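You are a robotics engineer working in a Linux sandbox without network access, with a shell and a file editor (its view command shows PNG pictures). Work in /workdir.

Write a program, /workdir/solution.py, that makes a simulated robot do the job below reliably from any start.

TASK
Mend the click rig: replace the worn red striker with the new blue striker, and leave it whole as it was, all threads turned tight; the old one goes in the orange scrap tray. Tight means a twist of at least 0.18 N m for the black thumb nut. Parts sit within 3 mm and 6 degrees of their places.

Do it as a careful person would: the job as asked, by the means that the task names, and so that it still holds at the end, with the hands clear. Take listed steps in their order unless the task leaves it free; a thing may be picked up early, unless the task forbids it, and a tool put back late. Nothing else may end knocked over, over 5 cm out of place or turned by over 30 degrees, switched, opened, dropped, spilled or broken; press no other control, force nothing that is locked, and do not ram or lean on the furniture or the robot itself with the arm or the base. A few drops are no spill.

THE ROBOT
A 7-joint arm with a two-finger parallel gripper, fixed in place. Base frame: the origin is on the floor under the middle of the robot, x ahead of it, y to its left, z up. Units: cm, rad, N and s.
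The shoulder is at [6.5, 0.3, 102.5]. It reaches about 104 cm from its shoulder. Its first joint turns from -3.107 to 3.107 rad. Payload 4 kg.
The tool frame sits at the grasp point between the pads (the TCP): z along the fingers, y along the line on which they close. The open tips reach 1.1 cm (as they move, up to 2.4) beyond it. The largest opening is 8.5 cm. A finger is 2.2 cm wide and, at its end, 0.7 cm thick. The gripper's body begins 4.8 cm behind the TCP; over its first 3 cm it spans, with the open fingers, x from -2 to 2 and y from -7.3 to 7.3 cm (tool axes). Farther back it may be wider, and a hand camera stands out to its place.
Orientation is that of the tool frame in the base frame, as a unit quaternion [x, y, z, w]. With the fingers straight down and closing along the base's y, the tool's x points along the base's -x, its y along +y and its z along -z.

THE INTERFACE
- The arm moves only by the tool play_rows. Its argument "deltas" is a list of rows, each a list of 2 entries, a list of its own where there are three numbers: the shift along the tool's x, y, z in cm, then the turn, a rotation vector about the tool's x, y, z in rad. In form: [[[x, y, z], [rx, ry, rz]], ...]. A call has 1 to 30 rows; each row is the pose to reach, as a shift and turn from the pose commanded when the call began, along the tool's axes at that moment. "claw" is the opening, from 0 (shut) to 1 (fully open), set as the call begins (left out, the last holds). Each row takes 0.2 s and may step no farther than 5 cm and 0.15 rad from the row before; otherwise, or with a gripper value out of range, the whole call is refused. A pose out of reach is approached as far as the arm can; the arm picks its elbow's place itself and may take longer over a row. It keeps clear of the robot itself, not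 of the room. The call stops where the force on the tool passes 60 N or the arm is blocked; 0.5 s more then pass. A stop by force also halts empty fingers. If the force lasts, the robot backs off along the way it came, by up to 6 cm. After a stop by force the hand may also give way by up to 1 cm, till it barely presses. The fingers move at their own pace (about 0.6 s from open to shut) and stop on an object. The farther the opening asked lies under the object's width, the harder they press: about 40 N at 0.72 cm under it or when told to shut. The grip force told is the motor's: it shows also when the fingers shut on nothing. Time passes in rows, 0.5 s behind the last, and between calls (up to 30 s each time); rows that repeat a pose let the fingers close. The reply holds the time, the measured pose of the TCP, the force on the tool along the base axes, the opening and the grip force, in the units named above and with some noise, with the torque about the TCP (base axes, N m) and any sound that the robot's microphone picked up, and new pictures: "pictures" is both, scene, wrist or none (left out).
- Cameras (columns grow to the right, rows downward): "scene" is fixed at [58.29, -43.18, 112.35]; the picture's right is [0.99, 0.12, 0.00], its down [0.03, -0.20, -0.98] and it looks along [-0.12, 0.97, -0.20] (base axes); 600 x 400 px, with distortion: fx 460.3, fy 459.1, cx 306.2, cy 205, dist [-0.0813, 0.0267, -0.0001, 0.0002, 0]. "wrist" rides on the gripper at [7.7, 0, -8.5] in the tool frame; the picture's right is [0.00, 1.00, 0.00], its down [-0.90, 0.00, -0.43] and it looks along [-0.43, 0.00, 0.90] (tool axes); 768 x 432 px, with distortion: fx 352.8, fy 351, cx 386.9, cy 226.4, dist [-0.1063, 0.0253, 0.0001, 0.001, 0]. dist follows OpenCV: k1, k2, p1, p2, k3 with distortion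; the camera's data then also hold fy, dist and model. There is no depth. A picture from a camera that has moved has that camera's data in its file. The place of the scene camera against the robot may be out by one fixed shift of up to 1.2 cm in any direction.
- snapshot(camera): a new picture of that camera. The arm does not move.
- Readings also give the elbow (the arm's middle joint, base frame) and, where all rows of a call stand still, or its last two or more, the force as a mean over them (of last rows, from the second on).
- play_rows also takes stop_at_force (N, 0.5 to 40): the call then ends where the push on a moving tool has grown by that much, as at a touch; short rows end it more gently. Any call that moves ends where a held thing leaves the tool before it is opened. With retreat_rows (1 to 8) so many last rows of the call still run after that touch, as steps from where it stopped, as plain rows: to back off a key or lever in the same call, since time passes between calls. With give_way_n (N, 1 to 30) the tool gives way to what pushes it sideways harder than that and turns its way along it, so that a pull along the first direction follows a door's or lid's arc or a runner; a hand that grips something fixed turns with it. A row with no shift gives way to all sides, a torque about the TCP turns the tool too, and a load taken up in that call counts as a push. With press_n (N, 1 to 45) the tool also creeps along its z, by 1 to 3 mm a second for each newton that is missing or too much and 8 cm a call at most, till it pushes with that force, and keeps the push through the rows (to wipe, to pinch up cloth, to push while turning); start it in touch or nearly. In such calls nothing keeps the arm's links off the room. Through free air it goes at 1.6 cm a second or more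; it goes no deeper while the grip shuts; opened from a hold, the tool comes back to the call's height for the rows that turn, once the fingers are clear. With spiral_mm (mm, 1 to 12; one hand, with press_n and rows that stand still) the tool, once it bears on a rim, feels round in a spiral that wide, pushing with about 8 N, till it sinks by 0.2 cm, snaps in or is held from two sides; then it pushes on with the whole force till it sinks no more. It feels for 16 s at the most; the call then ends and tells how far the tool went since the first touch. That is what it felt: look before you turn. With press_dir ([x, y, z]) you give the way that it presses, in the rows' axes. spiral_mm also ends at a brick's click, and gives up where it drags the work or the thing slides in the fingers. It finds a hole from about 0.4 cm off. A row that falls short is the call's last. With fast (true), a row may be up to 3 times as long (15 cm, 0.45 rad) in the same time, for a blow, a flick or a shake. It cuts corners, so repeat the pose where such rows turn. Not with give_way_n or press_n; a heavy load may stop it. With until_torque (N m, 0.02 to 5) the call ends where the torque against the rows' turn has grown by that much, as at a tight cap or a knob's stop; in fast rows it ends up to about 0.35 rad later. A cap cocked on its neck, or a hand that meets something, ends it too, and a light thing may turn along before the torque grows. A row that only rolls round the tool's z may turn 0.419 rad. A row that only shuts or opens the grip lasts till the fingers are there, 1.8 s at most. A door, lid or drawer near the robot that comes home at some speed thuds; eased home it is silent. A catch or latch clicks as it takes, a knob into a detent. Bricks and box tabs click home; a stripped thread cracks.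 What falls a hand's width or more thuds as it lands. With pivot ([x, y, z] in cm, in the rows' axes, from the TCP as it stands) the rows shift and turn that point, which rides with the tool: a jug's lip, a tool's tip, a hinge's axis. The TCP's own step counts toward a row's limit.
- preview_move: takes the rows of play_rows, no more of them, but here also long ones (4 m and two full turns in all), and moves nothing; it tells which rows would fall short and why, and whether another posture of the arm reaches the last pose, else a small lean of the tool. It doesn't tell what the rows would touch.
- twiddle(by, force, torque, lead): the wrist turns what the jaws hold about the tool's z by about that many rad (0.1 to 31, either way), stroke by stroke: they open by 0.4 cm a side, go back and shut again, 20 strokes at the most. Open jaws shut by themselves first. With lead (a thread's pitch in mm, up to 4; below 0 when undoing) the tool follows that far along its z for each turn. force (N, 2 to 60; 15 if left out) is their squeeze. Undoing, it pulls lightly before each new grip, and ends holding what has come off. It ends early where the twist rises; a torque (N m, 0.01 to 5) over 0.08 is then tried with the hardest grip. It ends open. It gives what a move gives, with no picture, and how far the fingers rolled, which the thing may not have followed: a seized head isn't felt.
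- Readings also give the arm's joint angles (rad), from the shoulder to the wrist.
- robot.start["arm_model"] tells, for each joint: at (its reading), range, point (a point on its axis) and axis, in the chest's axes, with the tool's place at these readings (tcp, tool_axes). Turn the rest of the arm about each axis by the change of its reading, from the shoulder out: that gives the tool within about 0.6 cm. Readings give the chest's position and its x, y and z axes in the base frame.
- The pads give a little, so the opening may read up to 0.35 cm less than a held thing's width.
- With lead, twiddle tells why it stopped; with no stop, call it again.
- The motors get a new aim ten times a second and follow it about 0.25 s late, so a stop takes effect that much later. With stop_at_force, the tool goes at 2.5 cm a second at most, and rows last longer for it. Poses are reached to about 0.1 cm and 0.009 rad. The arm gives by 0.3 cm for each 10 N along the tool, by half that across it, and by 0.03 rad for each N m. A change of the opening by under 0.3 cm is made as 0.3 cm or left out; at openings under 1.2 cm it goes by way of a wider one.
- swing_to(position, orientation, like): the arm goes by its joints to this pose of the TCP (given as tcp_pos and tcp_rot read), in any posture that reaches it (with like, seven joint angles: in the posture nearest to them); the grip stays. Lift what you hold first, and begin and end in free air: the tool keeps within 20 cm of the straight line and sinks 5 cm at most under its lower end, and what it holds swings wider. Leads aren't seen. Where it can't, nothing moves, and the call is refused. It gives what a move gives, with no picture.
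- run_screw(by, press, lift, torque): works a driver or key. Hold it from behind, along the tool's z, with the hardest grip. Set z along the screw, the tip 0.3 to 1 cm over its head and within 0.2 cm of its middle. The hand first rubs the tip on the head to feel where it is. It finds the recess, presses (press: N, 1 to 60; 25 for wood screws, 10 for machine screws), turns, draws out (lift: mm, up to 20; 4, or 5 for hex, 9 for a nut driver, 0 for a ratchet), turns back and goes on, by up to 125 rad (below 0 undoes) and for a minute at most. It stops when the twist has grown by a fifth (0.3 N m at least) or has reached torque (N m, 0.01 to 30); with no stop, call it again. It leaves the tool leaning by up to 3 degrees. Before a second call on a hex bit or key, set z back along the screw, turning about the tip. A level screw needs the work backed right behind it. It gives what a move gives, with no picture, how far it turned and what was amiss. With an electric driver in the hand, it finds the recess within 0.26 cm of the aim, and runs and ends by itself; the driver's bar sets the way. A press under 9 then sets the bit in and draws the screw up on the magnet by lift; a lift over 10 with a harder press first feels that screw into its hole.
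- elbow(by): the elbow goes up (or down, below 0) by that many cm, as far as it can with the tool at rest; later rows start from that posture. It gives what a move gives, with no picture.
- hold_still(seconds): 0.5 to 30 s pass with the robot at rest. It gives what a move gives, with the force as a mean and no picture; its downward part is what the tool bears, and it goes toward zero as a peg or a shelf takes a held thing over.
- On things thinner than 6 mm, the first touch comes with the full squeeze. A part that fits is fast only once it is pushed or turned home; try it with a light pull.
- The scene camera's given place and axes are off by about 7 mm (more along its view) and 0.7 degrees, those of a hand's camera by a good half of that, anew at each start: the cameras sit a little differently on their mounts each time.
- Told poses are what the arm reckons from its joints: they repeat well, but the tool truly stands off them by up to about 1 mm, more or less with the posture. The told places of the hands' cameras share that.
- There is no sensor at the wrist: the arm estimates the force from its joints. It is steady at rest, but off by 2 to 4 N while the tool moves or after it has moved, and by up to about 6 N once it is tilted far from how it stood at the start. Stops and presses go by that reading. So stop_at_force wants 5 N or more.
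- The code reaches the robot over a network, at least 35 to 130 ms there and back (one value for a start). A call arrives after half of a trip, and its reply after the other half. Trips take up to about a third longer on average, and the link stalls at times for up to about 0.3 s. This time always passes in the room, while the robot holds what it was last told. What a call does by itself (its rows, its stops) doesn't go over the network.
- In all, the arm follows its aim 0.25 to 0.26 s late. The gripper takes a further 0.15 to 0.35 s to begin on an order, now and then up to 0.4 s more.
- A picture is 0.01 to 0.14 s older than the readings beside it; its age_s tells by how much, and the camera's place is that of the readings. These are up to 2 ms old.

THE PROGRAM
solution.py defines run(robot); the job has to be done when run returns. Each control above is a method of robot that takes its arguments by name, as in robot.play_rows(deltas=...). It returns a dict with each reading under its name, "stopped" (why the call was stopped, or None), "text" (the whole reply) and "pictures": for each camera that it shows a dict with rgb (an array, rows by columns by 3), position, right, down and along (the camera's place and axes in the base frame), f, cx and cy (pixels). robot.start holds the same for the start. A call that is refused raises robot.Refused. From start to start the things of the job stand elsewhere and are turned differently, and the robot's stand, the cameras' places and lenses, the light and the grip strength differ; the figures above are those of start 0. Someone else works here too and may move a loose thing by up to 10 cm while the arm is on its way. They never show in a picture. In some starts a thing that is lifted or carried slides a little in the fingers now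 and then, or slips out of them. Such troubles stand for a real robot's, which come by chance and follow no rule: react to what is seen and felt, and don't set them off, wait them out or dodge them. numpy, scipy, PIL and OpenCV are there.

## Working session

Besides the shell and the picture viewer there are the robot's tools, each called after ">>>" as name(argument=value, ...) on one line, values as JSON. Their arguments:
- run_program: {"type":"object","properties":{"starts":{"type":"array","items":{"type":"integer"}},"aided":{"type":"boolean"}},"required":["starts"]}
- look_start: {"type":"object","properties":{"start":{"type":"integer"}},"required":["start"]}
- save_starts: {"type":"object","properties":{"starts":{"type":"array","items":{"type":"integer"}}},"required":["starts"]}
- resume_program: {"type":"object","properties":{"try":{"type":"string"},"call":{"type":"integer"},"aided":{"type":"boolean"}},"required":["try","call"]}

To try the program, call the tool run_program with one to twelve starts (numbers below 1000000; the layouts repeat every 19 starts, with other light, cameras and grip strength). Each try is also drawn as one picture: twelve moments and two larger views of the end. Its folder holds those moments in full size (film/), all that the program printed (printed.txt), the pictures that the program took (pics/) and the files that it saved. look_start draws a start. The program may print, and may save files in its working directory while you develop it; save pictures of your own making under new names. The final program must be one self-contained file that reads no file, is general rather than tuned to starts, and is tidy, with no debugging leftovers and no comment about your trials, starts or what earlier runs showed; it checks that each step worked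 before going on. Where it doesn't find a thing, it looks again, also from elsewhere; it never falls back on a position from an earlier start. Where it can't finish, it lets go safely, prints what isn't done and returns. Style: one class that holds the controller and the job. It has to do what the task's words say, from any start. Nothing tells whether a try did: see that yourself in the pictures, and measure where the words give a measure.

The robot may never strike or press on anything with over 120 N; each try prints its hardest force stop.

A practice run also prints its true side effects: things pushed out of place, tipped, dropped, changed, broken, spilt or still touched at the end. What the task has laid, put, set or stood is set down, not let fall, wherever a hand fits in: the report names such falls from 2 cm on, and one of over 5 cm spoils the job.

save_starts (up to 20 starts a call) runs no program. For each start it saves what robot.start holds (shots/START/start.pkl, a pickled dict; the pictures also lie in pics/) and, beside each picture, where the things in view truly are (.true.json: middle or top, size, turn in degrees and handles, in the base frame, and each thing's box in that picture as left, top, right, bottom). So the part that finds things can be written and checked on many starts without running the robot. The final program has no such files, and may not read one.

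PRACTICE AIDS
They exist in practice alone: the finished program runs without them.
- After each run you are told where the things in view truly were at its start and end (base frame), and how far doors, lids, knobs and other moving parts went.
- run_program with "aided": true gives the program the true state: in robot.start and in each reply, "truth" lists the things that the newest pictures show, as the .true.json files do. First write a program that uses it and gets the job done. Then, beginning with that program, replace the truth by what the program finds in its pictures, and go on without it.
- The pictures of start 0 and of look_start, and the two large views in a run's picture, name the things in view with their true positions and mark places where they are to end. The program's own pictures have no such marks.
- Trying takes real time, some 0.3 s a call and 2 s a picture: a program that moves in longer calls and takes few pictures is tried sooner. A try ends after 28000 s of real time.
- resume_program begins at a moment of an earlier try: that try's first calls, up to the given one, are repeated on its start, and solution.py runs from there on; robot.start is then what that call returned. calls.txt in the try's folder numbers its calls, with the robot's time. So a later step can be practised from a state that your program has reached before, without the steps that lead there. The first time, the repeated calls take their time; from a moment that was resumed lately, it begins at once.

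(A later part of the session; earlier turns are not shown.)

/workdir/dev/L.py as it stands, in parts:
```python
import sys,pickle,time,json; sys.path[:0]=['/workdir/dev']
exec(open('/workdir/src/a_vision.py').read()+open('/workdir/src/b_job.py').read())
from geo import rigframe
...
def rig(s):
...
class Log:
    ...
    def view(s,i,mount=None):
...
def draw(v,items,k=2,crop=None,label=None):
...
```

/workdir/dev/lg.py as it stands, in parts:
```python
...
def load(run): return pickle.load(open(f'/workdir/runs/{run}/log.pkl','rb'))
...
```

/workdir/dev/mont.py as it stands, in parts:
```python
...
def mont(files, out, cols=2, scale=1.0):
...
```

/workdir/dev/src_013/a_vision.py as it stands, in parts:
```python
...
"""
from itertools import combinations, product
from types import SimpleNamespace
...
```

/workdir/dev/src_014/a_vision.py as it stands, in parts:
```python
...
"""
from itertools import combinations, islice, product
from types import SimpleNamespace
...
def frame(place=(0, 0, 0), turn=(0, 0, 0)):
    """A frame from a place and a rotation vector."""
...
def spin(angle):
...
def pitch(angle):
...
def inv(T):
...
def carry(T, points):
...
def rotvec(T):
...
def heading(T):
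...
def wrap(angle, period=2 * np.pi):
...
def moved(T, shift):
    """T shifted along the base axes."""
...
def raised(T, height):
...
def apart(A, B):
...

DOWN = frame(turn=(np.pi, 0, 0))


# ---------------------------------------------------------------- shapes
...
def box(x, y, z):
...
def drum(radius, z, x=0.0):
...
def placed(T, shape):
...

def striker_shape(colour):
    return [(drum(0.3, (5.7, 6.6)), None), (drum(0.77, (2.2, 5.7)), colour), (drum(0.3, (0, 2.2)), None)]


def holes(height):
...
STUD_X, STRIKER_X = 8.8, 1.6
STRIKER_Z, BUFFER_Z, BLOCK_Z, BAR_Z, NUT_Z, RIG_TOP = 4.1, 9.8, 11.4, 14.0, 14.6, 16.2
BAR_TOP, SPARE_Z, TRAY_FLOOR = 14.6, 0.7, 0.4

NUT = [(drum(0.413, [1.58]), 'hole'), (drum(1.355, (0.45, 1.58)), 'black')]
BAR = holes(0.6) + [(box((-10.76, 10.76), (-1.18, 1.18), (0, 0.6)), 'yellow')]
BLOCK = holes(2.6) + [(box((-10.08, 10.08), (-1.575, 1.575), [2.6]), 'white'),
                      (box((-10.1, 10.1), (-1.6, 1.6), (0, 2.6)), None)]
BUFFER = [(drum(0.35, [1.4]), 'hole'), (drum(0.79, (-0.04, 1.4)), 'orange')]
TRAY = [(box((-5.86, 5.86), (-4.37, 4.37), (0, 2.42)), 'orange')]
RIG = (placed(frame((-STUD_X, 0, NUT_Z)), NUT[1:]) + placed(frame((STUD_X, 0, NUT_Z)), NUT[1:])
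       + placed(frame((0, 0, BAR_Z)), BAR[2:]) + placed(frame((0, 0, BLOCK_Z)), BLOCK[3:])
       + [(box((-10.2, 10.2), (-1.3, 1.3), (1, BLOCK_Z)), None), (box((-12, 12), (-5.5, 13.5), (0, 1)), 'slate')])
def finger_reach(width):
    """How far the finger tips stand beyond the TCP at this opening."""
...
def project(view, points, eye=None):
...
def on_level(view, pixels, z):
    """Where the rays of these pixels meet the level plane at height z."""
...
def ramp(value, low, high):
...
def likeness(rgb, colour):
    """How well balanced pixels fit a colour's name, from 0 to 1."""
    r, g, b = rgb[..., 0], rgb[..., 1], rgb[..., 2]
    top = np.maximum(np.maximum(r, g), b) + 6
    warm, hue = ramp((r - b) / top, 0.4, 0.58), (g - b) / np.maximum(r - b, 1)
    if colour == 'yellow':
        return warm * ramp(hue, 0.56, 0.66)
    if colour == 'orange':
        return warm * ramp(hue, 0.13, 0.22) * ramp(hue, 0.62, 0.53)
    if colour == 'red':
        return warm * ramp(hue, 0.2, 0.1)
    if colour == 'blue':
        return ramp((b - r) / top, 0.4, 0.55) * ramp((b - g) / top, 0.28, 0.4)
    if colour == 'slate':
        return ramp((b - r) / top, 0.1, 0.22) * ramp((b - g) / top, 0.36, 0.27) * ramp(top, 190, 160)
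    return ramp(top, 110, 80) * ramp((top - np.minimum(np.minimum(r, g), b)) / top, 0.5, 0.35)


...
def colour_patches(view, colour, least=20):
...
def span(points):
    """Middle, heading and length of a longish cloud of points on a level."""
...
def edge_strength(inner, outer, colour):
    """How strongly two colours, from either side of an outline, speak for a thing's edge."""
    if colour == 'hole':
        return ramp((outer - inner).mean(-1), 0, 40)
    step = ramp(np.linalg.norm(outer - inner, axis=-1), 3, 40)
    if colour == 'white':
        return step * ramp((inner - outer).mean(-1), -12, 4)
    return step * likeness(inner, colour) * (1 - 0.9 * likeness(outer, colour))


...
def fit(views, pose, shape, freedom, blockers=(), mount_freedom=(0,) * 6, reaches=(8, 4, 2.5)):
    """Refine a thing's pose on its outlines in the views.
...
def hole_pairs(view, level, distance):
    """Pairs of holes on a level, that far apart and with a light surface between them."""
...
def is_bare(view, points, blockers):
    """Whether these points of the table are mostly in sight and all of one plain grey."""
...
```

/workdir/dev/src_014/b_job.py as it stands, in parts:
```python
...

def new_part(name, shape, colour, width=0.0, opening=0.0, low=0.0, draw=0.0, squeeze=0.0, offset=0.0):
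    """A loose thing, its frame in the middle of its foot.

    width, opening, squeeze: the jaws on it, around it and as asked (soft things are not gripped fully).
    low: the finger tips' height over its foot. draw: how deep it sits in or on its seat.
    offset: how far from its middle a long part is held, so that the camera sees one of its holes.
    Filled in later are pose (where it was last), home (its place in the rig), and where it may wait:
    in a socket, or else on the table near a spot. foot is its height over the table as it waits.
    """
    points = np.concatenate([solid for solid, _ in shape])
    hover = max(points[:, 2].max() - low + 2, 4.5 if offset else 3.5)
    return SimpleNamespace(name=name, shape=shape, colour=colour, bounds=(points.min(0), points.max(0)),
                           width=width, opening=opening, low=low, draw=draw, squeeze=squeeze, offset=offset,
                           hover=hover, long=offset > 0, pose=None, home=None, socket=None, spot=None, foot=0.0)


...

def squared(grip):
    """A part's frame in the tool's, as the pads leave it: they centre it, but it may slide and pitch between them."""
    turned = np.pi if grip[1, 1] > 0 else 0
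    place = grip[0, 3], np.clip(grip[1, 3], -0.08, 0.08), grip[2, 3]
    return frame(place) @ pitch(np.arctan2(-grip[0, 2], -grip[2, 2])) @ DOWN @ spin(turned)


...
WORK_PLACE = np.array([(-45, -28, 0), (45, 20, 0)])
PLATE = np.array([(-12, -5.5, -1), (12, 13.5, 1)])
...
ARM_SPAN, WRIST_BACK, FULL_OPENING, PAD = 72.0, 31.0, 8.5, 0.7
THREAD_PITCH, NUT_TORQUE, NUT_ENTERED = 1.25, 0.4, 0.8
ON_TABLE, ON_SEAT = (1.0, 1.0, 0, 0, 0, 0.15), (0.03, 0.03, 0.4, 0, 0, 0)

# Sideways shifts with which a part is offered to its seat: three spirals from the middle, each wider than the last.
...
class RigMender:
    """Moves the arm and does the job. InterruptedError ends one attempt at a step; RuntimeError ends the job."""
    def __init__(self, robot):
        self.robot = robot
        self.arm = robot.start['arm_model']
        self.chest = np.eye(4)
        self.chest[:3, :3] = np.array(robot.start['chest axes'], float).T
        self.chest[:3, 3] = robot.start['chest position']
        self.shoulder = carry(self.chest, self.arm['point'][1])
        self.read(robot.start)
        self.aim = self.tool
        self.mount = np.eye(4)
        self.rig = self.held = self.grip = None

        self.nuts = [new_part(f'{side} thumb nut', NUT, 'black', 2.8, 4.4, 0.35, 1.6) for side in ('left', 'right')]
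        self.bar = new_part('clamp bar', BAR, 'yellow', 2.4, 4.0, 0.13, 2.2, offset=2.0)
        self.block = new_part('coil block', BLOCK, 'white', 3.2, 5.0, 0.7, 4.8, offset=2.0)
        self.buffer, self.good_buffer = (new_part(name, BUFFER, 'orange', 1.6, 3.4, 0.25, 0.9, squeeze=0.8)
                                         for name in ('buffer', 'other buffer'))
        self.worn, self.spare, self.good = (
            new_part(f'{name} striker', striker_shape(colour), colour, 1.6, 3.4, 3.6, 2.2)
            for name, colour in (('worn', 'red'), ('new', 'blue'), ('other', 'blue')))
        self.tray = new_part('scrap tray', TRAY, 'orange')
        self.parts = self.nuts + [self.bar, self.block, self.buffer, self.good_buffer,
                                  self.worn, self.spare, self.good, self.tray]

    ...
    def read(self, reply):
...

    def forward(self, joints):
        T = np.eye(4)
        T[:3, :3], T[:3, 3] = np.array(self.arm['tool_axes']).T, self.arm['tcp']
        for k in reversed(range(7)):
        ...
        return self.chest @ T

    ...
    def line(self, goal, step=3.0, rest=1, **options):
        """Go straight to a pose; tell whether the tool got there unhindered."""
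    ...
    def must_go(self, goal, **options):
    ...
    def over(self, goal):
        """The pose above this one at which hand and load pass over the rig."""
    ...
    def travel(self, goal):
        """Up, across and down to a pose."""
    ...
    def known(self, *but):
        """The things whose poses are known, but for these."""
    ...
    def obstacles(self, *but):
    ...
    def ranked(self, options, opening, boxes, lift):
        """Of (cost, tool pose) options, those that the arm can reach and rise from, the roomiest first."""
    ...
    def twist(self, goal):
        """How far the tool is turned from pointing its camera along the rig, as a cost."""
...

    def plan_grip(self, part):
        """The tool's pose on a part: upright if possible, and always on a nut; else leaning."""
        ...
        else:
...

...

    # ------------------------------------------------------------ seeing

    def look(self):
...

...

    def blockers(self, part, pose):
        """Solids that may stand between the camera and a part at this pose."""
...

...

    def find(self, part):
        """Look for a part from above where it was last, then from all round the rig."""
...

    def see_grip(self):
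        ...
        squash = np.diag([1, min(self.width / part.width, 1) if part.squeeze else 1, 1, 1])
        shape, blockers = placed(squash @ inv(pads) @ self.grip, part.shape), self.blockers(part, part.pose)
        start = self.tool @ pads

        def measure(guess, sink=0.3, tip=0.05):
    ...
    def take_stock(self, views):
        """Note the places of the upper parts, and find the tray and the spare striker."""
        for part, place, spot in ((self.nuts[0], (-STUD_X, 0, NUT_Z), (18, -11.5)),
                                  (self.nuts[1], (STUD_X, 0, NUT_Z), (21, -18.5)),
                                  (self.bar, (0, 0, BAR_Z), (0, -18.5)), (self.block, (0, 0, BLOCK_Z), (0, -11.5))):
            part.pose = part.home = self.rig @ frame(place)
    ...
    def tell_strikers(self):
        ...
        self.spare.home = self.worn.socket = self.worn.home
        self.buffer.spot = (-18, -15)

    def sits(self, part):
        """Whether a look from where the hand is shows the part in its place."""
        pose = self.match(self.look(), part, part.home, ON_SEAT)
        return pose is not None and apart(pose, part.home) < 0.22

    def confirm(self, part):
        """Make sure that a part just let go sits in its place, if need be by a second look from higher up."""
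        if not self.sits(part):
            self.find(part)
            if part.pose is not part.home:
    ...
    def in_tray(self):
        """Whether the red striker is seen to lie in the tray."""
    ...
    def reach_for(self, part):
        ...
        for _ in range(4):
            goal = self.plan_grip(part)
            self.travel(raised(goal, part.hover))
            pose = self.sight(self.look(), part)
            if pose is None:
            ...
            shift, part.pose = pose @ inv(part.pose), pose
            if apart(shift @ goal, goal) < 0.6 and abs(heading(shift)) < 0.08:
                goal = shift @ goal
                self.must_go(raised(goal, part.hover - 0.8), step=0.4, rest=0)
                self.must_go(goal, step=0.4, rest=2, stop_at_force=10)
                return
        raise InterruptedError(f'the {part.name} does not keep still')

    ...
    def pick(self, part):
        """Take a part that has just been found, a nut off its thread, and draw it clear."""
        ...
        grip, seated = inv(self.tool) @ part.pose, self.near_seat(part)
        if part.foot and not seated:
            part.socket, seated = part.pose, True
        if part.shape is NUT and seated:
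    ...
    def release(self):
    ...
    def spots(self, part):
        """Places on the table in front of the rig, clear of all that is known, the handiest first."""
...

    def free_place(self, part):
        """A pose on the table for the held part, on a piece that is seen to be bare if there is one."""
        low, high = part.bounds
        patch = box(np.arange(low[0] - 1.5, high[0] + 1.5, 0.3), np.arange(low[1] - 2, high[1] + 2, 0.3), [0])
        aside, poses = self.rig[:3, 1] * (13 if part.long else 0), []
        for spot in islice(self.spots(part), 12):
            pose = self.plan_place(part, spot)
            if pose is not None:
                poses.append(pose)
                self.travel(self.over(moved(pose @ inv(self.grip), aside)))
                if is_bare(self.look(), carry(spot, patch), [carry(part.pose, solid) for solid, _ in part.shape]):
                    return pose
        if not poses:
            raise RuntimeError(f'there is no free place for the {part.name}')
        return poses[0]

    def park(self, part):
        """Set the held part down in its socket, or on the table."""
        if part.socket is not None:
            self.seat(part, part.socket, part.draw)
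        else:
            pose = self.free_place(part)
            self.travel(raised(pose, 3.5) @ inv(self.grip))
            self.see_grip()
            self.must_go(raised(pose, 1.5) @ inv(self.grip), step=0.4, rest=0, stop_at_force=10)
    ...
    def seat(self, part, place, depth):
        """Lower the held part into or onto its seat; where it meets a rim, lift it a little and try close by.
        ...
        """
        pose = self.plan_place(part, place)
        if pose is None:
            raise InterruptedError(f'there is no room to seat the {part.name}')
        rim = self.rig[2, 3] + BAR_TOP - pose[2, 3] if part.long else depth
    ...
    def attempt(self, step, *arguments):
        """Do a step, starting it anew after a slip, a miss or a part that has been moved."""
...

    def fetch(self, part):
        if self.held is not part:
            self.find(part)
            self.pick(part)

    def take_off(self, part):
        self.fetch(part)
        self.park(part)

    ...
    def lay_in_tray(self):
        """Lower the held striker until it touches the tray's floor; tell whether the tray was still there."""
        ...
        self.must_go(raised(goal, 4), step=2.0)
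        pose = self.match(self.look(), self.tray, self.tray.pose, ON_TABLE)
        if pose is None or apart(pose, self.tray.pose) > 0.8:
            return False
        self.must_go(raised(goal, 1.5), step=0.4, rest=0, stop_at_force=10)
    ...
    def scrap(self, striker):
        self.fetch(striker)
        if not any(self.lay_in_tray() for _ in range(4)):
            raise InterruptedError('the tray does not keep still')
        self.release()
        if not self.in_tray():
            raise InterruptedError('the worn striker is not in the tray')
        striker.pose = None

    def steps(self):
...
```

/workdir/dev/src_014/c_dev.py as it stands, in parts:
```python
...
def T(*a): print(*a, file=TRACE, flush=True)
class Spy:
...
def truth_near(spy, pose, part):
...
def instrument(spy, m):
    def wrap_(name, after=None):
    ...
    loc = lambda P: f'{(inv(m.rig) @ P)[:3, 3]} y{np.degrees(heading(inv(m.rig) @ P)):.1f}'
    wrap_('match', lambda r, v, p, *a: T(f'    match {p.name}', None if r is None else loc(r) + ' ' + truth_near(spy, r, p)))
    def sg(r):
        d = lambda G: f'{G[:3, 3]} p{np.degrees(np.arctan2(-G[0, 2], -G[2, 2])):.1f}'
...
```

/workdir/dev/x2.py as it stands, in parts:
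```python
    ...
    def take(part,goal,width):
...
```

```bash
cd /workdir && awk '/=== step 1 /,/=== step 2 /' runs/014_start312/trace.txt | grep -v "fit m" | cut -c1-220 | head -60; cat runs/015_start313/trace.txt | cut -c1-200 | tail -30
```

```text
=== step 1 take_off left thumb nut call 34
--- find left thumb nut
[35] swing t=66.1 [-6.81  0.06 24.05] y-0.0 w=0.0 Fz=1.1  
[36] hold_ t=67.2 [-6.78  0.04 24.01] y-0.1 w=0.0 Fz=2.0 seconds=0.50 
[37] snap wrist
    match left thumb nut [-8.8  -0.02 14.56] y-0.0 
--- pick left thumb nut
[38] play_ t=68.8 [-6.78  0.04 24.  ] y-0.1 w=4.4 Fz=2.0 claw=0.52 
[39] swing t=69.8 [-8.79 -0.04 22.66] y-0.0 w=4.4 Fz=1.7  
[40] play_ t=70.8 [-8.81 -0.   20.87] y-0.0 w=4.4 Fz=1.8  
[41] snap wrist
    match left thumb nut [-8.79  0.   14.57] y-0.0 
[42] play_ t=72.0 [-8.86  0.01 20.  ] y-0.0 w=4.4 Fz=2.5  
[43] play_ t=74.4 [-8.83 -0.01 17.32] y-0.1 w=4.4 Fz=2.8 stop_at_force=10.00 
[44] twidd t=137.7 [-8.83 -0.03 17.65] y-80.3 w=4.2 Fz=1.2 by=-31.00 lead=-1.25 force=30.00 fingers rolled: -14.312
[45] twidd t=209.3 [-8.83 -0.01 17.93] y-79.8 w=4.2 Fz=-0.1 by=-31.00 lead=-1.25 force=30.00 fingers rolled: -12.566
[46] twidd t=277.6 [-8.85 -0.01 18.82] y-79.3 w=2.8 Fz=0.5 by=-31.00 lead=-1.25 force=30.00 fingers rolled: -12.566 | stopped: it has come off its thread and is still held
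[47] play_ t=280.1 [-8.88 -0.   21.41] y-79.3 w=2.8 Fz=-1.4 stop_at_force=20.00 
--- park left thumb nut
[48] play_ t=280.9 [-8.84 -0.   22.76] y-79.3 w=2.8 Fz=-0.5  
[49] swing t=293.0 [ 17.98 -11.53  22.7 ] y0.3 w=2.8 Fz=1.0  
[50] hold_ t=294.2 [ 17.98 -11.53  22.68] y0.4 w=2.8 Fz=1.1 seconds=0.50 
[51] snap wrist
[52] swing t=295.1 [ 17.98 -11.53  22.68] y0.4 w=2.8 Fz=1.1  
[53] play_ t=296.7 [ 17.96 -11.51  14.06] y0.4 w=0.0 Fz=1.4  heard: thud | stopped in row 5: the held thing left the tool; the commanded pose is now the measured one
!!! park: the left thumb nut slipped out of the fingers
--- regroup 
[54] play_ t=298.3 [ 17.97 -11.51  14.03] y0.4 w=3.4 Fz=1.4 claw=0.40 
[55] play_ t=300.1 [ 17.99 -11.5   16.03] y0.4 w=3.4 Fz=-1.6 stop_at_force=20.00 
--- find left thumb nut
[56] play_ t=301.4 [ 17.98 -11.56  22.75] y0.3 w=3.4 Fz=0.9  
[57] swing t=302.4 [ 20.03 -11.52  23.89] y0.3 w=3.4 Fz=1.8  
[58] hold_ t=303.5 [ 20.03 -11.53  24.  ] y0.4 w=3.4 Fz=1.7 seconds=0.50 
[59] snap wrist
    match left thumb nut None
    match left thumb nut [17.65 -7.24  0.  ] y0.4 
--- pick left thumb nut
[60] play_ t=305.0 [ 20.03 -11.53  23.99] y-0.3 w=4.4 Fz=1.3 claw=0.52 
[61] swing t=306.1 [17.67 -7.18 22.62] y-0.2 w=4.4 Fz=1.2  
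[62] play_ t=308.8 [17.64 -7.21  6.25] y-0.3 w=4.4 Fz=2.3  
[63] snap wrist
    match left thumb nut None
    match left thumb nut None
    match left thumb nut None
    match left thumb nut None
    match left thumb nut None
!!! pick: the left thumb nut is no longer where it was seen
--- regroup 
[64] play_ t=310.0 [17.64 -7.22  6.27] y-0.2 w=4.4 Fz=2.2 claw=0.52 
[65] play_ t=311.6 [17.71 -7.23  8.23] y-0.2 w=4.4 Fz=-1.3 stop_at_force=20.00 
--- find left thumb nut
[66] play_ t=313.3 [17.65 -7.26 22.76] y-0.2 w=4.4 Fz=0.6  
[67] swing t=314.3 [19.67 -7.21 24.  ] y-0.3 w=4.4 Fz=1.3  
[68] hold_ t=315.4 [19.64 -7.21 24.02] y-0.2 w=4.4 Fz=1.4 seconds=0.50 
[69] snap wrist
    match left thumb nut [17.65 -7.21  0.  ] y0.4 
--- pick left thumb nut
[70] play_ t=316.5 [19.65 -7.22 24.  ] y-0.3 w=4.4 Fz=1.4 claw=0.52 
[71] swing t=317.6 [17.65 -7.21 22.65] y-0.2 w=4.4 Fz=1.1  
[72] play_ t=320.2 [17.66 -7.2   6.24] y-0.3 w=4.4 Fz=1.6  
--- find coil block
[1] swing t=618.2 [  1.95 -11.46  24.04] y0.1 w=5.03 Fz=2.3  
[2] hold_ t=619.2 [  1.95 -11.44  24.  ] y0.1 w=5.03 Fz=2.1 seconds=0.50 
[3] snap wrist
      fit m1.00 n164
    match coil block [  0.06 -11.4    0.  ] y0.1 err [ 0.11 -0.04 -0.06] tilt 0
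[4] play_ t=620.3 [  1.95 -11.44  24.01] y0.1 w=5.03 Fz=2.2 claw=0.59 
[5] swing t=621.2 [  2.03 -11.39  22.63] y0.1 w=5.03 Fz=2.4  
[6] play_ t=623.5 [  2.08 -11.39   7.78] y0.1 w=5.03 Fz=1.4  
[7] snap wrist
[8] play_ t=626.5 [  2.04 -11.39   3.84] y0.1 w=5.03 Fz=1.1 stop_at_force=12.00 
[9] play_ t=628.2 [  2.03 -11.4    3.85] y0.1 w=3.18 Fz=1.3 claw=0.00 
[10] snap wrist
[11] play_ t=630.0 [  2.07 -11.41   4.86] y0.1 w=3.18 Fz=-0.2  
[12] play_ t=632.0 [  2.07 -11.39  23.56] y0.1 w=3.18 Fz=-3.3  
[13] swing t=633.0 [  1.99 -13.63  23.53] y0.1 w=3.18 Fz=-0.7  
Traceback (most recent call last):
  File "solution.py", line 1254, in run
    try: body(m,spy)
         ~~~~^^^^^^^
  File "solution.py", line 1232, in body
    put(b,m.aim@roll(1.0),(0,-12.5),4.0,0.4); shots(0,-12,'block')
    ~~~^^^^^^^^^^^^^^^^^^^^^^^^^^^^^^^^^^^^^
  File "solution.py", line 1224, in put
    m.travel(raised(goal,2)); m.feel(raised(goal,-0.6),5); m.must_go(raised(m.aim,up)); m.held=None
    ~~~~~~~~^^^^^^^^^^^^^^^^
  File "solution.py", line 581, in travel
    raise InterruptedError('the arm has no way to a pose')
InterruptedError: the arm has no way to a pose
```

```bash
cd /workdir && for f in $(grep -l "slipped out" runs/*/trace.txt); do echo "## $f"; grep -v "fit m" $f | grep -B4 -A12 -m1 "slipped out" | grep -E "swing|left the tool|slipped|match|w=0.0" | cut -c1-150 | head -8; done
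```

```text
## runs/013_start192/trace.txt
[376] play_ t=993.8 [  2.06 -18.46  11.1 ] y-0.1 w=0.0 Fz=-1.2  stopped in row 3: the held thing left the tool; the commanded pose is now the measured
!!! seat: the clamp bar slipped out of the fingers
[380] swing t=1000.0 [  1.98 -18.42  23.98] y-0.1 w=3.4 Fz=-0.4  
    match clamp bar [  0.26 -18.16   0.  ] y4.2 err [0.06 0.06 0.01] tilt 0
[384] swing t=1003.6 [  2.24 -17.99  22.65] y4.3 w=4.0 Fz=1.8  
## runs/013_start196/trace.txt
[98] play_ t=570.6 [ 1.96  0.02 16.54] y0.1 w=2.39 Fz=1.7 claw=0.00 
[99] play_ t=573.2 [ 1.98 -0.02 19.7 ] y0.1 w=0.0 Fz=-0.3 stop_at_force=20.00 stopped in row 11: the held thing left the tool; the commanded pose is n
!!! pick: the clamp bar slipped out of the fingers
[103] swing t=577.9 [ 2.01 -0.02 24.05] y0.1 w=3.4 Fz=0.9  
    match clamp bar [ 0.06 -0.04 14.02] y-0.0 err [0.07 0.03 0.01] tilt 0
[107] swing t=581.2 [ 2.01  0.01 22.65] y0.1 w=4.0 Fz=0.0  
## runs/013_start197/trace.txt
[97] swing t=570.4 [ 2.48 -6.25 23.09] y-0.0 w=0.0 Fz=0.9  heard: thud | stopped: the held thing left the tool; the commanded pose is now the measured
!!! park: the clamp bar slipped out of the fingers
[100] swing t=574.2 [ 2.47 -6.29 23.95] y-0.0 w=3.4 Fz=1.9  
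    match clamp bar None
    match clamp bar [-0.03 -8.7   0.  ] y10.0 err [ 0.07 -0.01 -0.  ] tilt 180
[104] swing t=586.6 [-1.96 -9.07 22.74] y-170.1 w=4.0 Fz=-0.5  
## runs/014_start312/trace.txt
[52] swing t=295.1 [ 17.98 -11.53  22.68] y0.4 w=2.8 Fz=1.1  
[53] play_ t=296.7 [ 17.96 -11.51  14.06] y0.4 w=0.0 Fz=1.4  heard: thud | stopped in row 5: the held thing left the tool; the commanded pose is now t
!!! park: the left thumb nut slipped out of the fingers
[57] swing t=302.4 [ 20.03 -11.52  23.89] y0.3 w=3.4 Fz=1.8  
    match left thumb nut None
    match left thumb nut [17.65 -7.24  0.  ] y0.4 
## runs/014_start319/trace.txt
[94] play_ t=559.9 [ 1.99 -0.01 16.52] y0.1 w=2.4 Fz=-0.1 claw=0.00 
[95] play_ t=562.5 [ 2.04 -0.04 19.66] y0.1 w=0.0 Fz=0.3 stop_at_force=20.00 stopped in row 11: the held thing left the tool; the commanded pose is no
!!! pick: the clamp bar slipped out of the fingers
[99] swing t=566.8 [ 2.07 -0.01 24.05] y0.1 w=3.39 Fz=-1.3  
    match clamp bar [-0.05  0.02 13.96] y-0.0 
[103] swing t=569.9 [ 1.97  0.03 22.69] y0.1 w=3.99 Fz=-0.7  
```

```bash
cd /workdir && cat > /tmp/edit1.py <<'EOF'
import re
def sub(path, pairs):
    s = open(path).read()
    for old, new in pairs:
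        assert s.count(old) == 1, (s.count(old), old)
        s = s.replace(old, new)
    open(path, 'w').write(s)

sub('/workdir/src/a_vision.py', [
('''DOWN = frame(turn=(np.pi, 0, 0))
''', '''DOWN = frame(turn=(np.pi, 0, 0))
YAWS = np.arange(24) * np.pi / 12
'''),
('''def striker_shape(colour):
    return [(drum(0.3, (5.7, 6.6)), None), (drum(0.77, (2.2, 5.7)), colour), (drum(0.3, (0, 2.2)), None)]
''', '''def striker_shape(colour, pins=None):
    return [(drum(0.3, (5.7, 6.6)), pins), (drum(0.77, (2.2, 5.7)), colour), (drum(0.3, (0, 2.2)), pins)]
'''),
('''NUT = [(drum(0.413, [1.58]), 'hole'), (drum(1.355, (0.45, 1.58)), 'black')]
''', '''KNOB = [(drum(1.355, (0.45, 1.58)), 'black')]
COLLAR = [(drum(0.413, [0]), 'hole'), (drum(0.78, (0, 0.45)), 'brass')]
NUT = [(drum(0.413, [1.58]), 'hole')] + KNOB
'''),
('''RIG = (placed(frame((-STUD_X, 0, NUT_Z)), NUT[1:]) + placed(frame((STUD_X, 0, NUT_Z)), NUT[1:])
''', '''RIG = (placed(frame((-STUD_X, 0, NUT_Z)), KNOB) + placed(frame((STUD_X, 0, NUT_Z)), KNOB)
'''),
('''    if colour == 'orange':
        return warm * ramp(hue, 0.13, 0.22) * ramp(hue, 0.62, 0.53)
''', '''    if colour == 'brass':
        return warm * ramp(hue, 0.4, 0.5)
    if colour == 'orange':
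        return warm * ramp(hue, 0.13, 0.22) * ramp(hue, 0.62, 0.53)
'''),
('''    if colour == 'white':
        return step * ramp((inner - outer).mean(-1), -12, 4)
''', '''    if colour == 'steel':
        return step
    if colour == 'white':
        return step * ramp((inner - outer).mean(-1), -12, 4)
'''),
])

s = open('/workdir/src/b_job.py').read()
def between(a, b):
    i = s.index(a); return s[i:s.index(b, i)]

sub('/workdir/src/b_job.py', [
(between('def new_part(', 'def squared('), '''def new_rest(kind, shape, at, freedom, low=0.15):
    """A way in which a part may come to rest, with what then shows of it, in a level frame under it: its stance.

    at: the part's frame in the stance. freedom: as for fit. low: the height of the finger tips that take it.
    """
    return SimpleNamespace(kind=kind, shape=placed(at, shape), at=at, freedom=freedom, low=low,
                           turns=(0, np.pi) if kind == 'lying' else (0,))


def lying(shape, radius, held_at):
    """A round part on its side, its top towards the stance's x."""
    return new_rest('lying', shape, frame((-held_at, 0, radius)) @ pitch(np.pi / 2), (1, 1, 0, 0, 0, 0.3))


def upturned(shape, height):
    return new_rest('upturned', shape, frame((0, 0, height)) @ pitch(np.pi), (1, 1, 0, 0, 0, 0))


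def propped(shape):
    """A long part that rests partly on something else."""
    return new_rest('propped', shape, np.eye(4), (1, 1, 1, 0.2, 0.1, 0.15))


def resting(part, pose):
    """The way in which a part at this pose rests, and its stance."""
    rest = min(part.rests, key=lambda rest: abs(rest.at[2, 2] - pose[2, 2]))
    return rest, max((pose @ spin(turn) @ inv(rest.at) for turn in rest.turns), key=lambda T: T[2, 2])


def new_part(name, shape, colour, width=0.0, opening=0.0, low=0.0, draw=0.0, squeeze=0.0, offset=0.0, fallen=()):
    """A loose thing, its frame in the middle of its foot.

    width, opening, squeeze: the jaws on it, around it and as asked (soft things are not gripped fully).
    low: the finger tips' height over its foot. draw: how deep it sits in or on its seat.
    offset: how far from its middle a long part is held, so that the camera sees one of its holes.
    fallen: the ways in which it may rest besides standing.
    Filled in later are pose (where it was last), home (its place in the rig), and where it may wait:
    in a socket, or else on the table near a spot. foot is its height over the table as it waits.
    """
    points = np.concatenate([solid for solid, _ in shape])
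    hover = max(points[:, 2].max() - low + 2, 4.5 if offset else 3.5)
    standing = new_rest('standing', shape, np.eye(4), (1, 1, 0, 0, 0, 0.15 if points[:, 0].max() > 2 else 0), low)
    return SimpleNamespace(name=name, shape=shape, colour=colour, bounds=(points.min(0), points.max(0)),
                           width=width, opening=opening, draw=draw, squeeze=squeeze, offset=offset, hover=hover,
                           long=offset > 0, rests=[standing, *fallen],
                           pose=None, home=None, socket=None, spot=None, foot=0.0)


def holds(part, rest):
    """(cost, yaw, tilt) of the tool on a part: upright if it stands, far over if it has to be turned up."""
    if part.long:
        return [(0, 0, 0), (0, np.pi, 0)]
    if rest.kind == 'lying':
        return [(0, np.pi, CAMERA_UP), (0, 0, CAMERA_DOWN), (20, 0, 0), (20, np.pi, 0)]
    if rest.kind == 'upturned':
        return [(0 if tilt else 20, yaw, tilt) for yaw in YAWS for tilt in (CAMERA_UP, CAMERA_DOWN, 0)]
    return [(6 * tilt, yaw, tilt) for yaw in YAWS for tilt in ((0,) if part.shape is NUT else (0, 0.25, 0.4))]


def hold_on(part, rest, yaw, tilt):
    """The tool's frame in a part's stance, for jaws that close across its axis."""
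    height = rest.low + PAD * np.cos(tilt) + 1.1 * abs(np.sin(tilt))
    return (spin(yaw) @ frame((part.offset, 0, height)) @ DOWN @ pitch(tilt)
            @ frame((0, 0, PAD - finger_reach(part.width))))


'''),
('''ON_TABLE, ON_SEAT = (1.0, 1.0, 0, 0, 0, 0.15), (0.03, 0.03, 0.4, 0, 0, 0)
''', '''
# The two tilts of the tool, a quarter turn apart, at which the hand still clears the table.
CAMERA_UP, CAMERA_DOWN = 0.9, 0.9 - np.pi / 2
'''),
(between("        self.nuts = [new_part(", "        self.tray = new_part("), '''        fallen = lying(KNOB + COLLAR[1:], 1.355, 1.3), upturned(COLLAR + KNOB, 1.58)
        self.nuts = [new_part(f'{side} thumb nut', NUT, 'black', 2.8, 4.4, 0.35, 1.6, fallen=fallen)
                     for side in ('left', 'right')]
        self.bar = new_part('clamp bar', BAR, 'yellow', 2.4, 4.0, 0.13, 2.2, offset=2.0, fallen=[propped(BAR)])
        self.block = new_part('coil block', BLOCK, 'white', 3.2, 5.0, 0.7, 4.8, offset=2.0, fallen=[propped(BLOCK)])
        self.buffer, self.good_buffer = (
            new_part(name, BUFFER, 'orange', 1.6, 3.4, 0.25, 0.9, squeeze=0.8, fallen=[lying(BUFFER[1:], 0.79, 0.9)])
            for name in ('buffer', 'other buffer'))
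        self.worn, self.spare, self.good = (
            new_part(f'{name} striker', striker_shape(colour), colour, 1.6, 3.4, 3.6, 2.2,
                     fallen=[lying(striker_shape(colour, 'steel'), 0.77, 4.3)])
            for name, colour in (('worn', 'red'), ('new', 'blue'), ('other', 'blue')))
'''),
(between("    def plan_grip(self", "    # ------------------------------------------------------------ seeing"), '''    def plan_grip(self, part, pose):
        """The tool's pose for taking a part that rests at this pose, or None."""
        rest, stance = resting(part, pose)
        goals = [(cost, stance @ hold_on(part, rest, yaw, tilt)) for cost, yaw, tilt in holds(part, rest)]
        options = [(cost + self.twist(goal), goal) for cost, goal in goals]
        return next(self.ranked(options, part.opening, self.obstacles(part), max(part.hover, part.draw + 1)), None)

    def plan_place(self, part, stance, rest):
        """The held part's pose as it rests at a stance, a round one turned so that the hand has room; or None.

        Leaning fingers may touch down a little before the part. One that is not yet standing is
        laid so that a leaning hand can take it again.
        """
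        early = 0.0 if self.held_upright() else 0.5
        goals = [raised(stance, early) @ spin(yaw) @ rest.at @ spin(turn) @ inv(self.grip)
                 for yaw in (YAWS[:1] if part.long else YAWS) for turn in rest.turns]
        options = [(self.twist(goal), goal) for goal in goals]
        for goal in self.ranked(options, part.opening, self.obstacles(part), part.draw + 1):
            pose = raised(goal, -early) @ self.grip
            if rest is part.rests[0]:
                return pose
            again = self.plan_grip(part, pose)
            if again is not None and again[2, 2] > -0.9:
                return pose
        return None

    def plan_scrap(self):
        """Tool poses that put the held striker's tip on the tray's floor while it leans far over or lies."""
        options, leans = [], (0.7, 0.9, 1.05) if self.held_upright() else (np.pi / 2,)
        for yaw, lean, turn in product(YAWS, leans, (0, np.pi)):
            pose = self.tray.pose @ spin(yaw) @ frame((3, 0, TRAY_FLOOR + 0.25)) @ pitch(-lean) @ spin(turn)
            options.append((np.sin(yaw) ** 2 - 3 * lean, pose @ inv(self.grip)))
        return self.ranked(options, self.worn.opening, self.obstacles(self.worn, self.tray), 4)

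'''),
('''    def forward(self, joints):
''', '''    def held_upright(self):
        """Whether the held part's top is towards the palm."""
        return self.grip[2, 2] < -0.85

    def forward(self, joints):
'''),
(between("    def blockers(self", "    def find(self"), '''    def blockers(self, part, pose, shape):
        """Solids that may stand between the camera and a part of this pose and shape."""
        top = max(carry(pose, solid)[:, 2].max() for solid, _ in shape) - self.rig[2, 3]
        studs = [carry(self.rig, drum(0.4 if top > BLOCK_Z else 0.8, (top, RIG_TOP), x)) for x in (-STUD_X, STUD_X)]
        solids = [carry(other.pose, solid) for other in self.known(part, self.tray)
                  for solid, colour in other.shape if colour != 'hole']
        return (studs if top < RIG_TOP - 0.5 else []) + [
            solid for solid in solids if solid[:, 2].max() > self.rig[2, 3] + top - 0.3]

    def match(self, view, part, guess, shape, freedom):
        """The fit of a part's shape near a guess, if the picture bears it out."""
        found = fit([view], guess, shape, freedom, self.blockers(part, guess, shape), reaches=(12, 6, 3, 2.5))
        return found if found.match > 0.6 and found.count >= (40 if part.long else 10) else None

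    def near_seat(self, part):
        if part.pose is None or part.home is None:
            return False
        x, y, z = (inv(part.home) @ part.pose)[:3, 3]
        return np.hypot(x, y) < 1.0 and z > -1

    def on_seat(self, view, part, height=0.0):
        """The part's pose, if the picture shows it about this high over its seat; its very home, if it is there."""
        shape = KNOB if part.shape is NUT else part.shape
        found = self.match(view, part, raised(part.home, height), shape, (0.03, 0.03, 0.4, 0, 0, 0))
        return found and (part.home if apart(found.pose, part.home) < 0.22 else found.pose)

    def levels(self, part):
        """What a part may rest on: (pose, bounds, height of its top)."""
        boxes = [(self.rig, WORK_PLACE)]
        if part.home is not None:
            boxes += [(self.rig, PLATE)] + [(other.pose, other.bounds) for other in self.known(part) if other.long]
        return [(pose, bounds, pose[2, 3] + bounds[1][2]) for pose, bounds in boxes]

    def marks(self, view, part, size, height):
        """Place and heading of each patch of a part's colour and size at this height, or of each pair of its holes."""
        if part.colour == 'white':
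            return [span(pair)[:2] for pair in hole_pairs(view, height, 2 * STUD_X)]
        found = [span(on_level(view, patch, height)) for patch in colour_patches(view, part.colour)]
        return [(place, yaw) for place, yaw, length in found if 0.6 * size[0] < length < 1.5 * np.linalg.norm(size)]

    def guesses(self, view, part, rest):
        """Rough stances for a part that rests this way: where it was last, and where the picture has marks of it."""
        was, last = (None, self.rig) if part.pose is None else resting(part, part.pose)
        body = next(solid for solid, colour in rest.shape if colour == part.colour)
        size = np.ptp(np.concatenate([solid for solid, _ in rest.shape]), axis=0)
        size[0], turn = np.ptp(body[:, 0]), heading(last)
        if rest.kind == 'propped' and was:
            yield last
        for pose, bounds, level in self.levels(part):
            level += {'standing': part.foot, 'propped': 0.5}.get(rest.kind, 0)
            stances = [frame((*last[:2, 3], level), (0, 0, turn))] if was is rest and not self.near_seat(part) else []
            for place, yaw in self.marks(view, part, size, level + body[:, 2].mean()):
                yaws = [turn + wrap(yaw - turn, np.pi) if size[0] > 1.2 * size[1] else turn]
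                stances += [frame(place, (0, 0, yaw)) @ frame(-body.mean(0))
                            for yaw in (yaw + YAWS[::3] if rest.kind == 'lying' else yaws)]
            for stance in stances:
                local = (inv(pose) @ stance)[:2, 3]
                if np.all((local > bounds[0][:2]) & (local < bounds[1][:2])):
                    yield stance

    def sight(self, view, part):
        """A part's pose in this picture: on its seat, as it was last, or however else it is best borne out."""
        for height in np.arange(0, part.draw + 0.1, 0.8) if self.near_seat(part) else ():
            pose = self.on_seat(view, part, height)
            if pose is not None:
                return pose
        was, last = (part.rests[0], self.rig) if part.pose is None else resting(part, part.pose)
        best, most = None, 0
        for rest in sorted(part.rests, key=lambda rest: rest is not was):
            guesses = sorted(self.guesses(view, part, rest), key=lambda guess: round(apart(guess, last), 2))
            for k, guess in enumerate(guesses[:32 if rest.kind == 'lying' else 8]):
                found = self.match(view, part, guess, rest.shape, rest.freedom)
                if not found or (rest is not part.rests[0] and found.match < 0.75):
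                    continue
                pose, expected = found.pose @ rest.at, rest is was and k == 0
                if any(other.colour == part.colour and apart(other.pose, pose) < 1.2
                       for other in self.known(part, self.tray)):
                    continue
                if expected and found.match > 0.85:
                    return pose
                score = (2 * found.count - found.sought) * (1 if expected or rest is part.rests[0] else 0.7)
                if score > most:
                    best, most = pose, score
        return best

'''),
('''        shape, blockers = placed(squash @ inv(pads) @ self.grip, part.shape), self.blockers(part, part.pose)
        start = self.tool @ pads
''', '''        start, shape = self.tool @ pads, placed(squash @ inv(pads) @ self.grip, part.shape)
        blockers = self.blockers(part, start, shape)
'''),
('''        for part, place, spot in ((self.nuts[0], (-STUD_X, 0, NUT_Z), (18, -11.5)),
                                  (self.nuts[1], (STUD_X, 0, NUT_Z), (21, -18.5)),
''', '''        for part, place, spot in ((self.nuts[0], (-STUD_X, 0, NUT_Z), (-24, -11.5)),
                                  (self.nuts[1], (STUD_X, 0, NUT_Z), (18, -11.5)),
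'''),
('''        self.buffer.spot = (-18, -15)

    def sits(self, part):
        """Whether a look from where the hand is shows the part in its place."""
        pose = self.match(self.look(), part, part.home, ON_SEAT)
        return pose is not None and apart(pose, part.home) < 0.22
''', '''        self.buffer.spot = self.worn.spot = self.spare.spot = (-15, -11.5)
'''),
('''        if not self.sits(part):
''', '''        if self.on_seat(self.look(), part) is not part.home:
'''),
('''            goal = self.plan_grip(part)
            self.travel(raised(goal, part.hover))
''', '''            goal = self.plan_grip(part, part.pose)
            if goal is None:
                raise InterruptedError(f'there is no room to take the {part.name}')
            self.travel(raised(goal, part.hover))
'''),
('''            if apart(shift @ goal, goal) < 0.6 and abs(heading(shift)) < 0.08:
                goal = shift @ goal
                self.must_go(raised(goal, part.hover - 0.8), step=0.4, rest=0)
                self.must_go(goal, step=0.4, rest=2, stop_at_force=10)
                return
''', '''            if apart(shift @ goal, goal) < 0.6 and np.linalg.norm(rotvec(shift)) < 0.15:
                goal = shift @ goal
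                self.must_go(raised(goal, part.hover - 0.8), step=0.4, rest=0)
                if not self.line(goal, step=0.4, rest=2, stop_at_force=10) and apart(self.tool, goal) > 0.3:
                    raise InterruptedError(f'the fingers met something beside the {part.name}')
                return
'''),
('''        if part.foot and not seated:
''', '''        if part.foot and part.pose[2, 2] > 0.9 and not seated:
'''),
(between("    def free_place(self", "            self.travel(raised(pose, 3.5) @ inv(self.grip))"), '''    def free_place(self, part):
        """A pose on the table for the held part, as upright as the grip allows, and seen to be bare if possible."""
        low, high = part.bounds
        patch = box(np.arange(low[0] - 1.5, high[0] + 1.5, 0.3), np.arange(low[1] - 2, high[1] + 2, 0.3), [0])
        aside, poses = self.rig[:3, 1] * (13 if part.long else 0), []
        for rest in part.rests if part.socket is None else part.rests[1:]:
            for spot in self.spots(part):
                pose = self.plan_place(part, spot, rest)
                if pose is not None and len(poses) < 12:
                    poses.append(pose)
                    self.travel(self.over(moved(pose @ inv(self.grip), aside)))
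                    if is_bare(self.look(), carry(spot, patch), [carry(part.pose, solid) for solid, _ in part.shape]):
                        return pose
            if poses:
                return poses[0]
        raise RuntimeError(f'there is no free place for the {part.name}')

    def park(self, part):
        """Set the held part down in its socket, or on the table."""
        if part.socket is not None and self.plan_place(part, part.socket, part.rests[0]) is not None:
            self.seat(part, part.socket, part.draw)
        else:
            pose = self.free_place(part)
'''),
('''        pose = self.plan_place(part, place)
        if pose is None:
            raise InterruptedError(f'there is no room to seat''', '''        pose = self.plan_place(part, place, part.rests[0])
        if pose is None:
            raise InterruptedError(f'there is no room to seat'''),
('''    def fetch(self, part):
        if self.held is not part:
            self.find(part)
            self.pick(part)

    def take_off(self, part):
        self.fetch(part)
''', '''    def take(self, part):
        if self.held is not part:
            self.find(part)
            self.pick(part)

    def fetch(self, part):
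        """Take a part from above; one that has fallen over is first stood up, a quarter turn at a time."""
        for _ in range(6):
            self.take(part)
            if self.held_upright():
                return
            self.park(part)
        raise InterruptedError(f'the {part.name} cannot be stood up')

    def take_off(self, part):
        self.take(part)
'''),
('''        pose = self.match(self.look(), self.tray, self.tray.pose, ON_TABLE)
        if pose is None or apart(pose, self.tray.pose) > 0.8:
''', '''        found = self.match(self.look(), self.tray, self.tray.pose, TRAY, self.tray.rests[0].freedom)
        if not found or apart(found.pose, self.tray.pose) > 0.8:
'''),
('''        self.fetch(striker)
        if not any(self.lay_in_tray() for _ in range(4)):
            raise InterruptedError('the tray does not keep still')
        self.release()
        if not self.in_tray():
            raise InterruptedError('the worn striker is not in the tray')
        striker.pose = None
''', '''        """Lay the striker in the tray, unless it has come to lie there at an earlier attempt."""
        if self.held or self.near_seat(striker) or not self.in_tray():
            self.take(striker)
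            if not any(self.lay_in_tray() for _ in range(4)):
                raise InterruptedError('the tray does not keep still')
            self.release()
            if not self.in_tray():
                raise InterruptedError('the worn striker is not in the tray')
        striker.pose = None
'''),
])
sub('/workdir/src/a_vision.py', [("from itertools import combinations, islice, product", "from itertools import combinations, product")])
sub('/workdir/src/c_dev.py', [
("""    wrap_('match', lambda r, v, p, *a: T(f'    match {p.name}', None if r is None else loc(r) + ' ' + truth_near(spy, r, p)))
""", """    wrap_('sight', lambda r, v, p, *a: T(f'    sight {p.name}', None if r is None else resting(p, r)[0].kind + ' ' + loc(resting(p, r)[1]) + f' up{r[2, 2]:.3f} ' + truth_near(spy, r, p)))
    wrap_('on_seat', lambda r, v, p, *a: T(f'    on_seat {p.name}', None if r is None else loc(r) + ' ' + truth_near(spy, r, p)))
"""),
])
EOF
python3 /tmp/edit1.py && dev/build.sh final && cat dev/t4.py && cat dev/t2.py | head -30
```

```text
1221 solution.py
exec(open('/workdir/dev/L.py').read())
import glob
class R: pass
for s in list(range(19))+[112,131]:
    r=R(); r.start=pickle.load(open(f'/workdir/shots/{s}/start.pkl','rb')); m=RigMender(r); m.rig=rig(s)
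    m.find=lambda p:None; m.sight=lambda v,p:None
    m.take_stock([]); m.tray.pose=m.rig@frame((-26,4,0)); m.spare.pose=m.spare.socket=m.rig@frame((22,4,SPARE_Z))
    out=[]
    for part in m.nuts+[m.bar,m.block]:
        g=m.plan_grip(part); m.held=part; m.grip=squared(inv(g)@part.pose)
        ok=m.plan_place(part,raised(part.home,.8 if part.shape is NUT else 0)) is not None
        pl=[(sp,m.plan_place(part,sp)) for sp in islice(m.spots(part),12)]
        pl=[(sp,p) for sp,p in pl if p is not None]; sp,p=pl[0]
        o=m.over(moved(p@inv(m.grip),m.rig[:3,1]*(13 if part.long else 0)))
        m.held=None; part.pose=p; g2=m.plan_grip(part)
        out.append(f"{np.degrees(heading(inv(m.rig)@g)):4.0f} {int(ok)}{int(m.posture(o) is not None)} {(inv(m.rig)@sp)[:2,3].round(0)} {np.degrees(heading(inv(m.rig)@g2)):4.0f}")
    print(s,' | '.join(out))
exec(open('/workdir/dev/L.py').read())
import re
from multiprocessing import Pool
def job(s):
    global HOLE_WEIGHT
    lg=Log(f'013_start{s}'); st=pickle.load(open(f'/workdir/runs/013_start{s}/states.pkl','rb'))
    calls=[c for c,_ in st]+[10**9]; out=[]
    lines=open(f'/workdir/runs/013_start{s}/trace.txt').read().split('\n')
    last=None; snap=None; seen=0
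    for l in lines:
        if l.startswith('=== step'): name=l.split(' call')[0].split(' ',4)[-1]; k=int(l.split()[2]); seen=0
        m_=re.match(r'\[(\d+)\] snap',l)
        if m_: snap=int(m_[1])
        g=re.match(r'\s+grip True \[(.*?)\] p(\S+)',l)
        if g:
            seen+=1
            if seen>8: continue
            xyz=np.array(g[1].split(),float); p=np.radians(float(g[2]))
            m=RigMender.__new__(RigMender); vars(m).update(pickle.loads(st[k][1]))
            part=[q for q in m.parts if q.name==name][0]; v=lg.view(snap)
            if not v.truth: continue
            m.tool,m.width,m.held=v.tool,v.width,part; m.look=lambda: v
            res=[]
            for HOLE_WEIGHT in (1,3,6):
                m.grip=frame(xyz+(0.1,0,0))@pitch(p)@DOWN; part.pose=m.tool@m.grip
                ok=m.see_grip()
                mid=carry(part.pose,(0,0,{'black':0.78}.get(part.colour,part.bounds[1][2]/2)))
                c=[np.array(t['centre']) for t in v.truth if 'centre' in t and name.split()[-1] in t['name']]
                if not c: break
                c=min(c,key=lambda c:np.linalg.norm(c-mid))
```

```bash
cd /workdir && cat >> dev/L.py <<'EOF'
class _R: pass
def mender(lg,run,step):
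    r=_R(); r.start=lg.L[0][2]; m=RigMender(r)
    v=pickle.loads(pickle.load(open(f'/workdir/runs/{run}/states.pkl','rb'))[step][1])
    m.rig,m.mount=v['rig'],v['mount']
    for p,q in zip(m.parts,v['parts']): p.pose,p.home,p.socket,p.foot,p.spot=q.pose,q.home,q.socket,q.foot,q.spot or p.spot
    return m
def verbose(m):
    f=m.match
    def g(view,part,guess,shape,freedom):
        found=fit([view],guess,shape,freedom,m.blockers(part,guess,shape),reaches=(12,6,3,2.5))
        kind=[r.kind for r in part.rests if r.shape is shape]; P=inv(m.rig)@found.pose
        if found.match>0.5: print('     ',kind,P[:3,3],f'y{np.degrees(heading(P)):.0f} m{found.match:.2f} n{found.count} score {2*found.count-found.sought}')
        return found if found.match>0.6 and found.count>=(40 if part.long else 10) else None
    m.match=g
def say(m,p,pose):
    if pose is None: return None
    r,S=resting(p,pose); S=inv(m.rig)@S; return f'{r.kind} {S[:3,3]} y{np.degrees(heading(S)):.0f} up{pose[2,2]:.3f}'
EOF
cat > dev/t5.py <<'EOF'
exec(open('/workdir/dev/L.py').read())
ims=[]
for run,step,name,snaps,last in (('014_start312',1,0,(59,63,69),(17.96,-11.5,11)),('014_start319',9,4,(234,238,242),(-18,-15,0))):
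    lg=Log(run); m=mender(lg,run,step); verbose(m); p=m.parts[name]
    for i in snaps:
        p.pose=m.rig@frame(last); v=lg.view(i); t=time.time(); pose=m.sight(v,p)
        print(run,i,say(m,p,pose),round(time.time()-t,1),'s')
        if pose is not None:
            r,S=resting(p,pose); u=project(v,S[:3,3]).astype(int); u=np.clip(u,60,(708,372))
            ims.append(draw(v,[(S,r.shape)],3,(u[0]-60,u[1]-60,u[0]+60,u[1]+60),i))
mont(ims,'/tmp/a.png',3)
EOF
python3 dev/t5.py
```

```text
      ['standing'] [17.65 -7.24 -0.  ] y0 m0.88 n35 score 30
      ['lying'] [17.79 -7.84 -0.  ] y-95 m0.52 n13 score 1
      ['upturned'] [17.58 -7.2   0.  ] y0 m1.00 n52 score 52
014_start312 59 upturned [17.58 -7.2   0.  ] y0 up-1.000 1.3 s
      ['upturned'] [17.57 -7.19  0.  ] y0 m0.89 n85 score 74
014_start312 63 upturned [17.57 -7.19  0.  ] y0 up-1.000 1.8 s
      ['standing'] [17.65 -7.21 -0.  ] y0 m0.95 n38 score 36
      ['lying'] [-7.63  0.33  1.  ] y-6 m0.56 n5 score 1
      ['lying'] [-8.58 -0.95  1.  ] y-87 m0.80 n8 score 6
      ['lying'] [-8.61 -0.37  1.  ] y93 m0.80 n8 score 6
      ['lying'] [-7.68  0.46  1.  ] y129 m0.57 n4 score 1
      ['lying'] [-8.21  0.34  1.  ] y177 m0.56 n5 score 1
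      ['upturned'] [17.59 -7.21  0.  ] y0 m1.00 n55 score 55
014_start312 69 upturned [17.59 -7.21  0.  ] y0 up-1.000 1.6 s
      ['lying'] [-23.88 -20.4    0.  ] y62 m1.00 n16 score 16
      ['lying'] [-23.7 -20.7   0. ] y7 m0.69 n11 score 6
      ['lying'] [-23.89 -20.39   0.  ] y66 m1.00 n16 score 16
      ['lying'] [-23.78 -20.71   0.  ] y-33 m0.69 n11 score 6
      ['lying'] [-24.14 -20.47   0.  ] y147 m0.75 n12 score 8
      ['lying'] [-24.07 -20.79   0.  ] y-114 m1.00 n16 score 16
      ['lying'] [-24.13 -20.75   0.  ] y-173 m0.69 n11 score 6
      ['lying'] [-24.08 -20.79   0.  ] y-118 m1.00 n16 score 16
014_start319 234 lying [-23.88 -20.4    0.  ] y62 up0.000 0.4 s
      ['lying'] [-23.83 -20.41   0.  ] y65 m1.00 n16 score 16
      ['lying'] [-23.73 -20.5    0.  ] y41 m0.94 n15 score 14
      ['lying'] [-23.97 -20.45   0.  ] y108 m0.69 n11 score 6
      ['lying'] [-23.72 -20.69   0.  ] y-24 m0.81 n13 score 10
      ['lying'] [-24.13 -20.51   0.  ] y156 m0.88 n14 score 12
      ['lying'] [-23.83 -20.87   0.  ] y-72 m0.69 n11 score 6
      ['lying'] [-24.06 -20.79   0.  ] y-138 m0.94 n15 score 14
      ['lying'] [-24.02 -20.81   0.  ] y-115 m1.00 n16 score 16
014_start319 238 lying [-23.83 -20.41   0.  ] y65 up0.000 0.4 s
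      ['lying'] [-23.89 -20.41   0.  ] y59 m1.00 n16 score 16
      ['lying'] [-23.81 -20.78   0.  ] y-23 m0.94 n15 score 14
      ['lying'] [-23.98 -20.43   0.  ] y78 m1.00 n16 score 16
      ['lying'] [-24.19 -20.52   0.  ] y152 m1.00 n16 score 16
      ['lying'] [-23.8  -20.73   0.  ] y-28 m1.00 n16 score 16
      ['lying'] [-24.08 -20.85   0.  ] y-104 m1.00 n16 score 16
      ['lying'] [-24.22 -20.61   0.  ] y157 m0.88 n14 score 12
      ['lying'] [-24.12 -20.79   0.  ] y-121 m1.00 n16 score 16
014_start319 242 lying [-23.89 -20.41   0.  ] y59 up0.000 0.4 s
```

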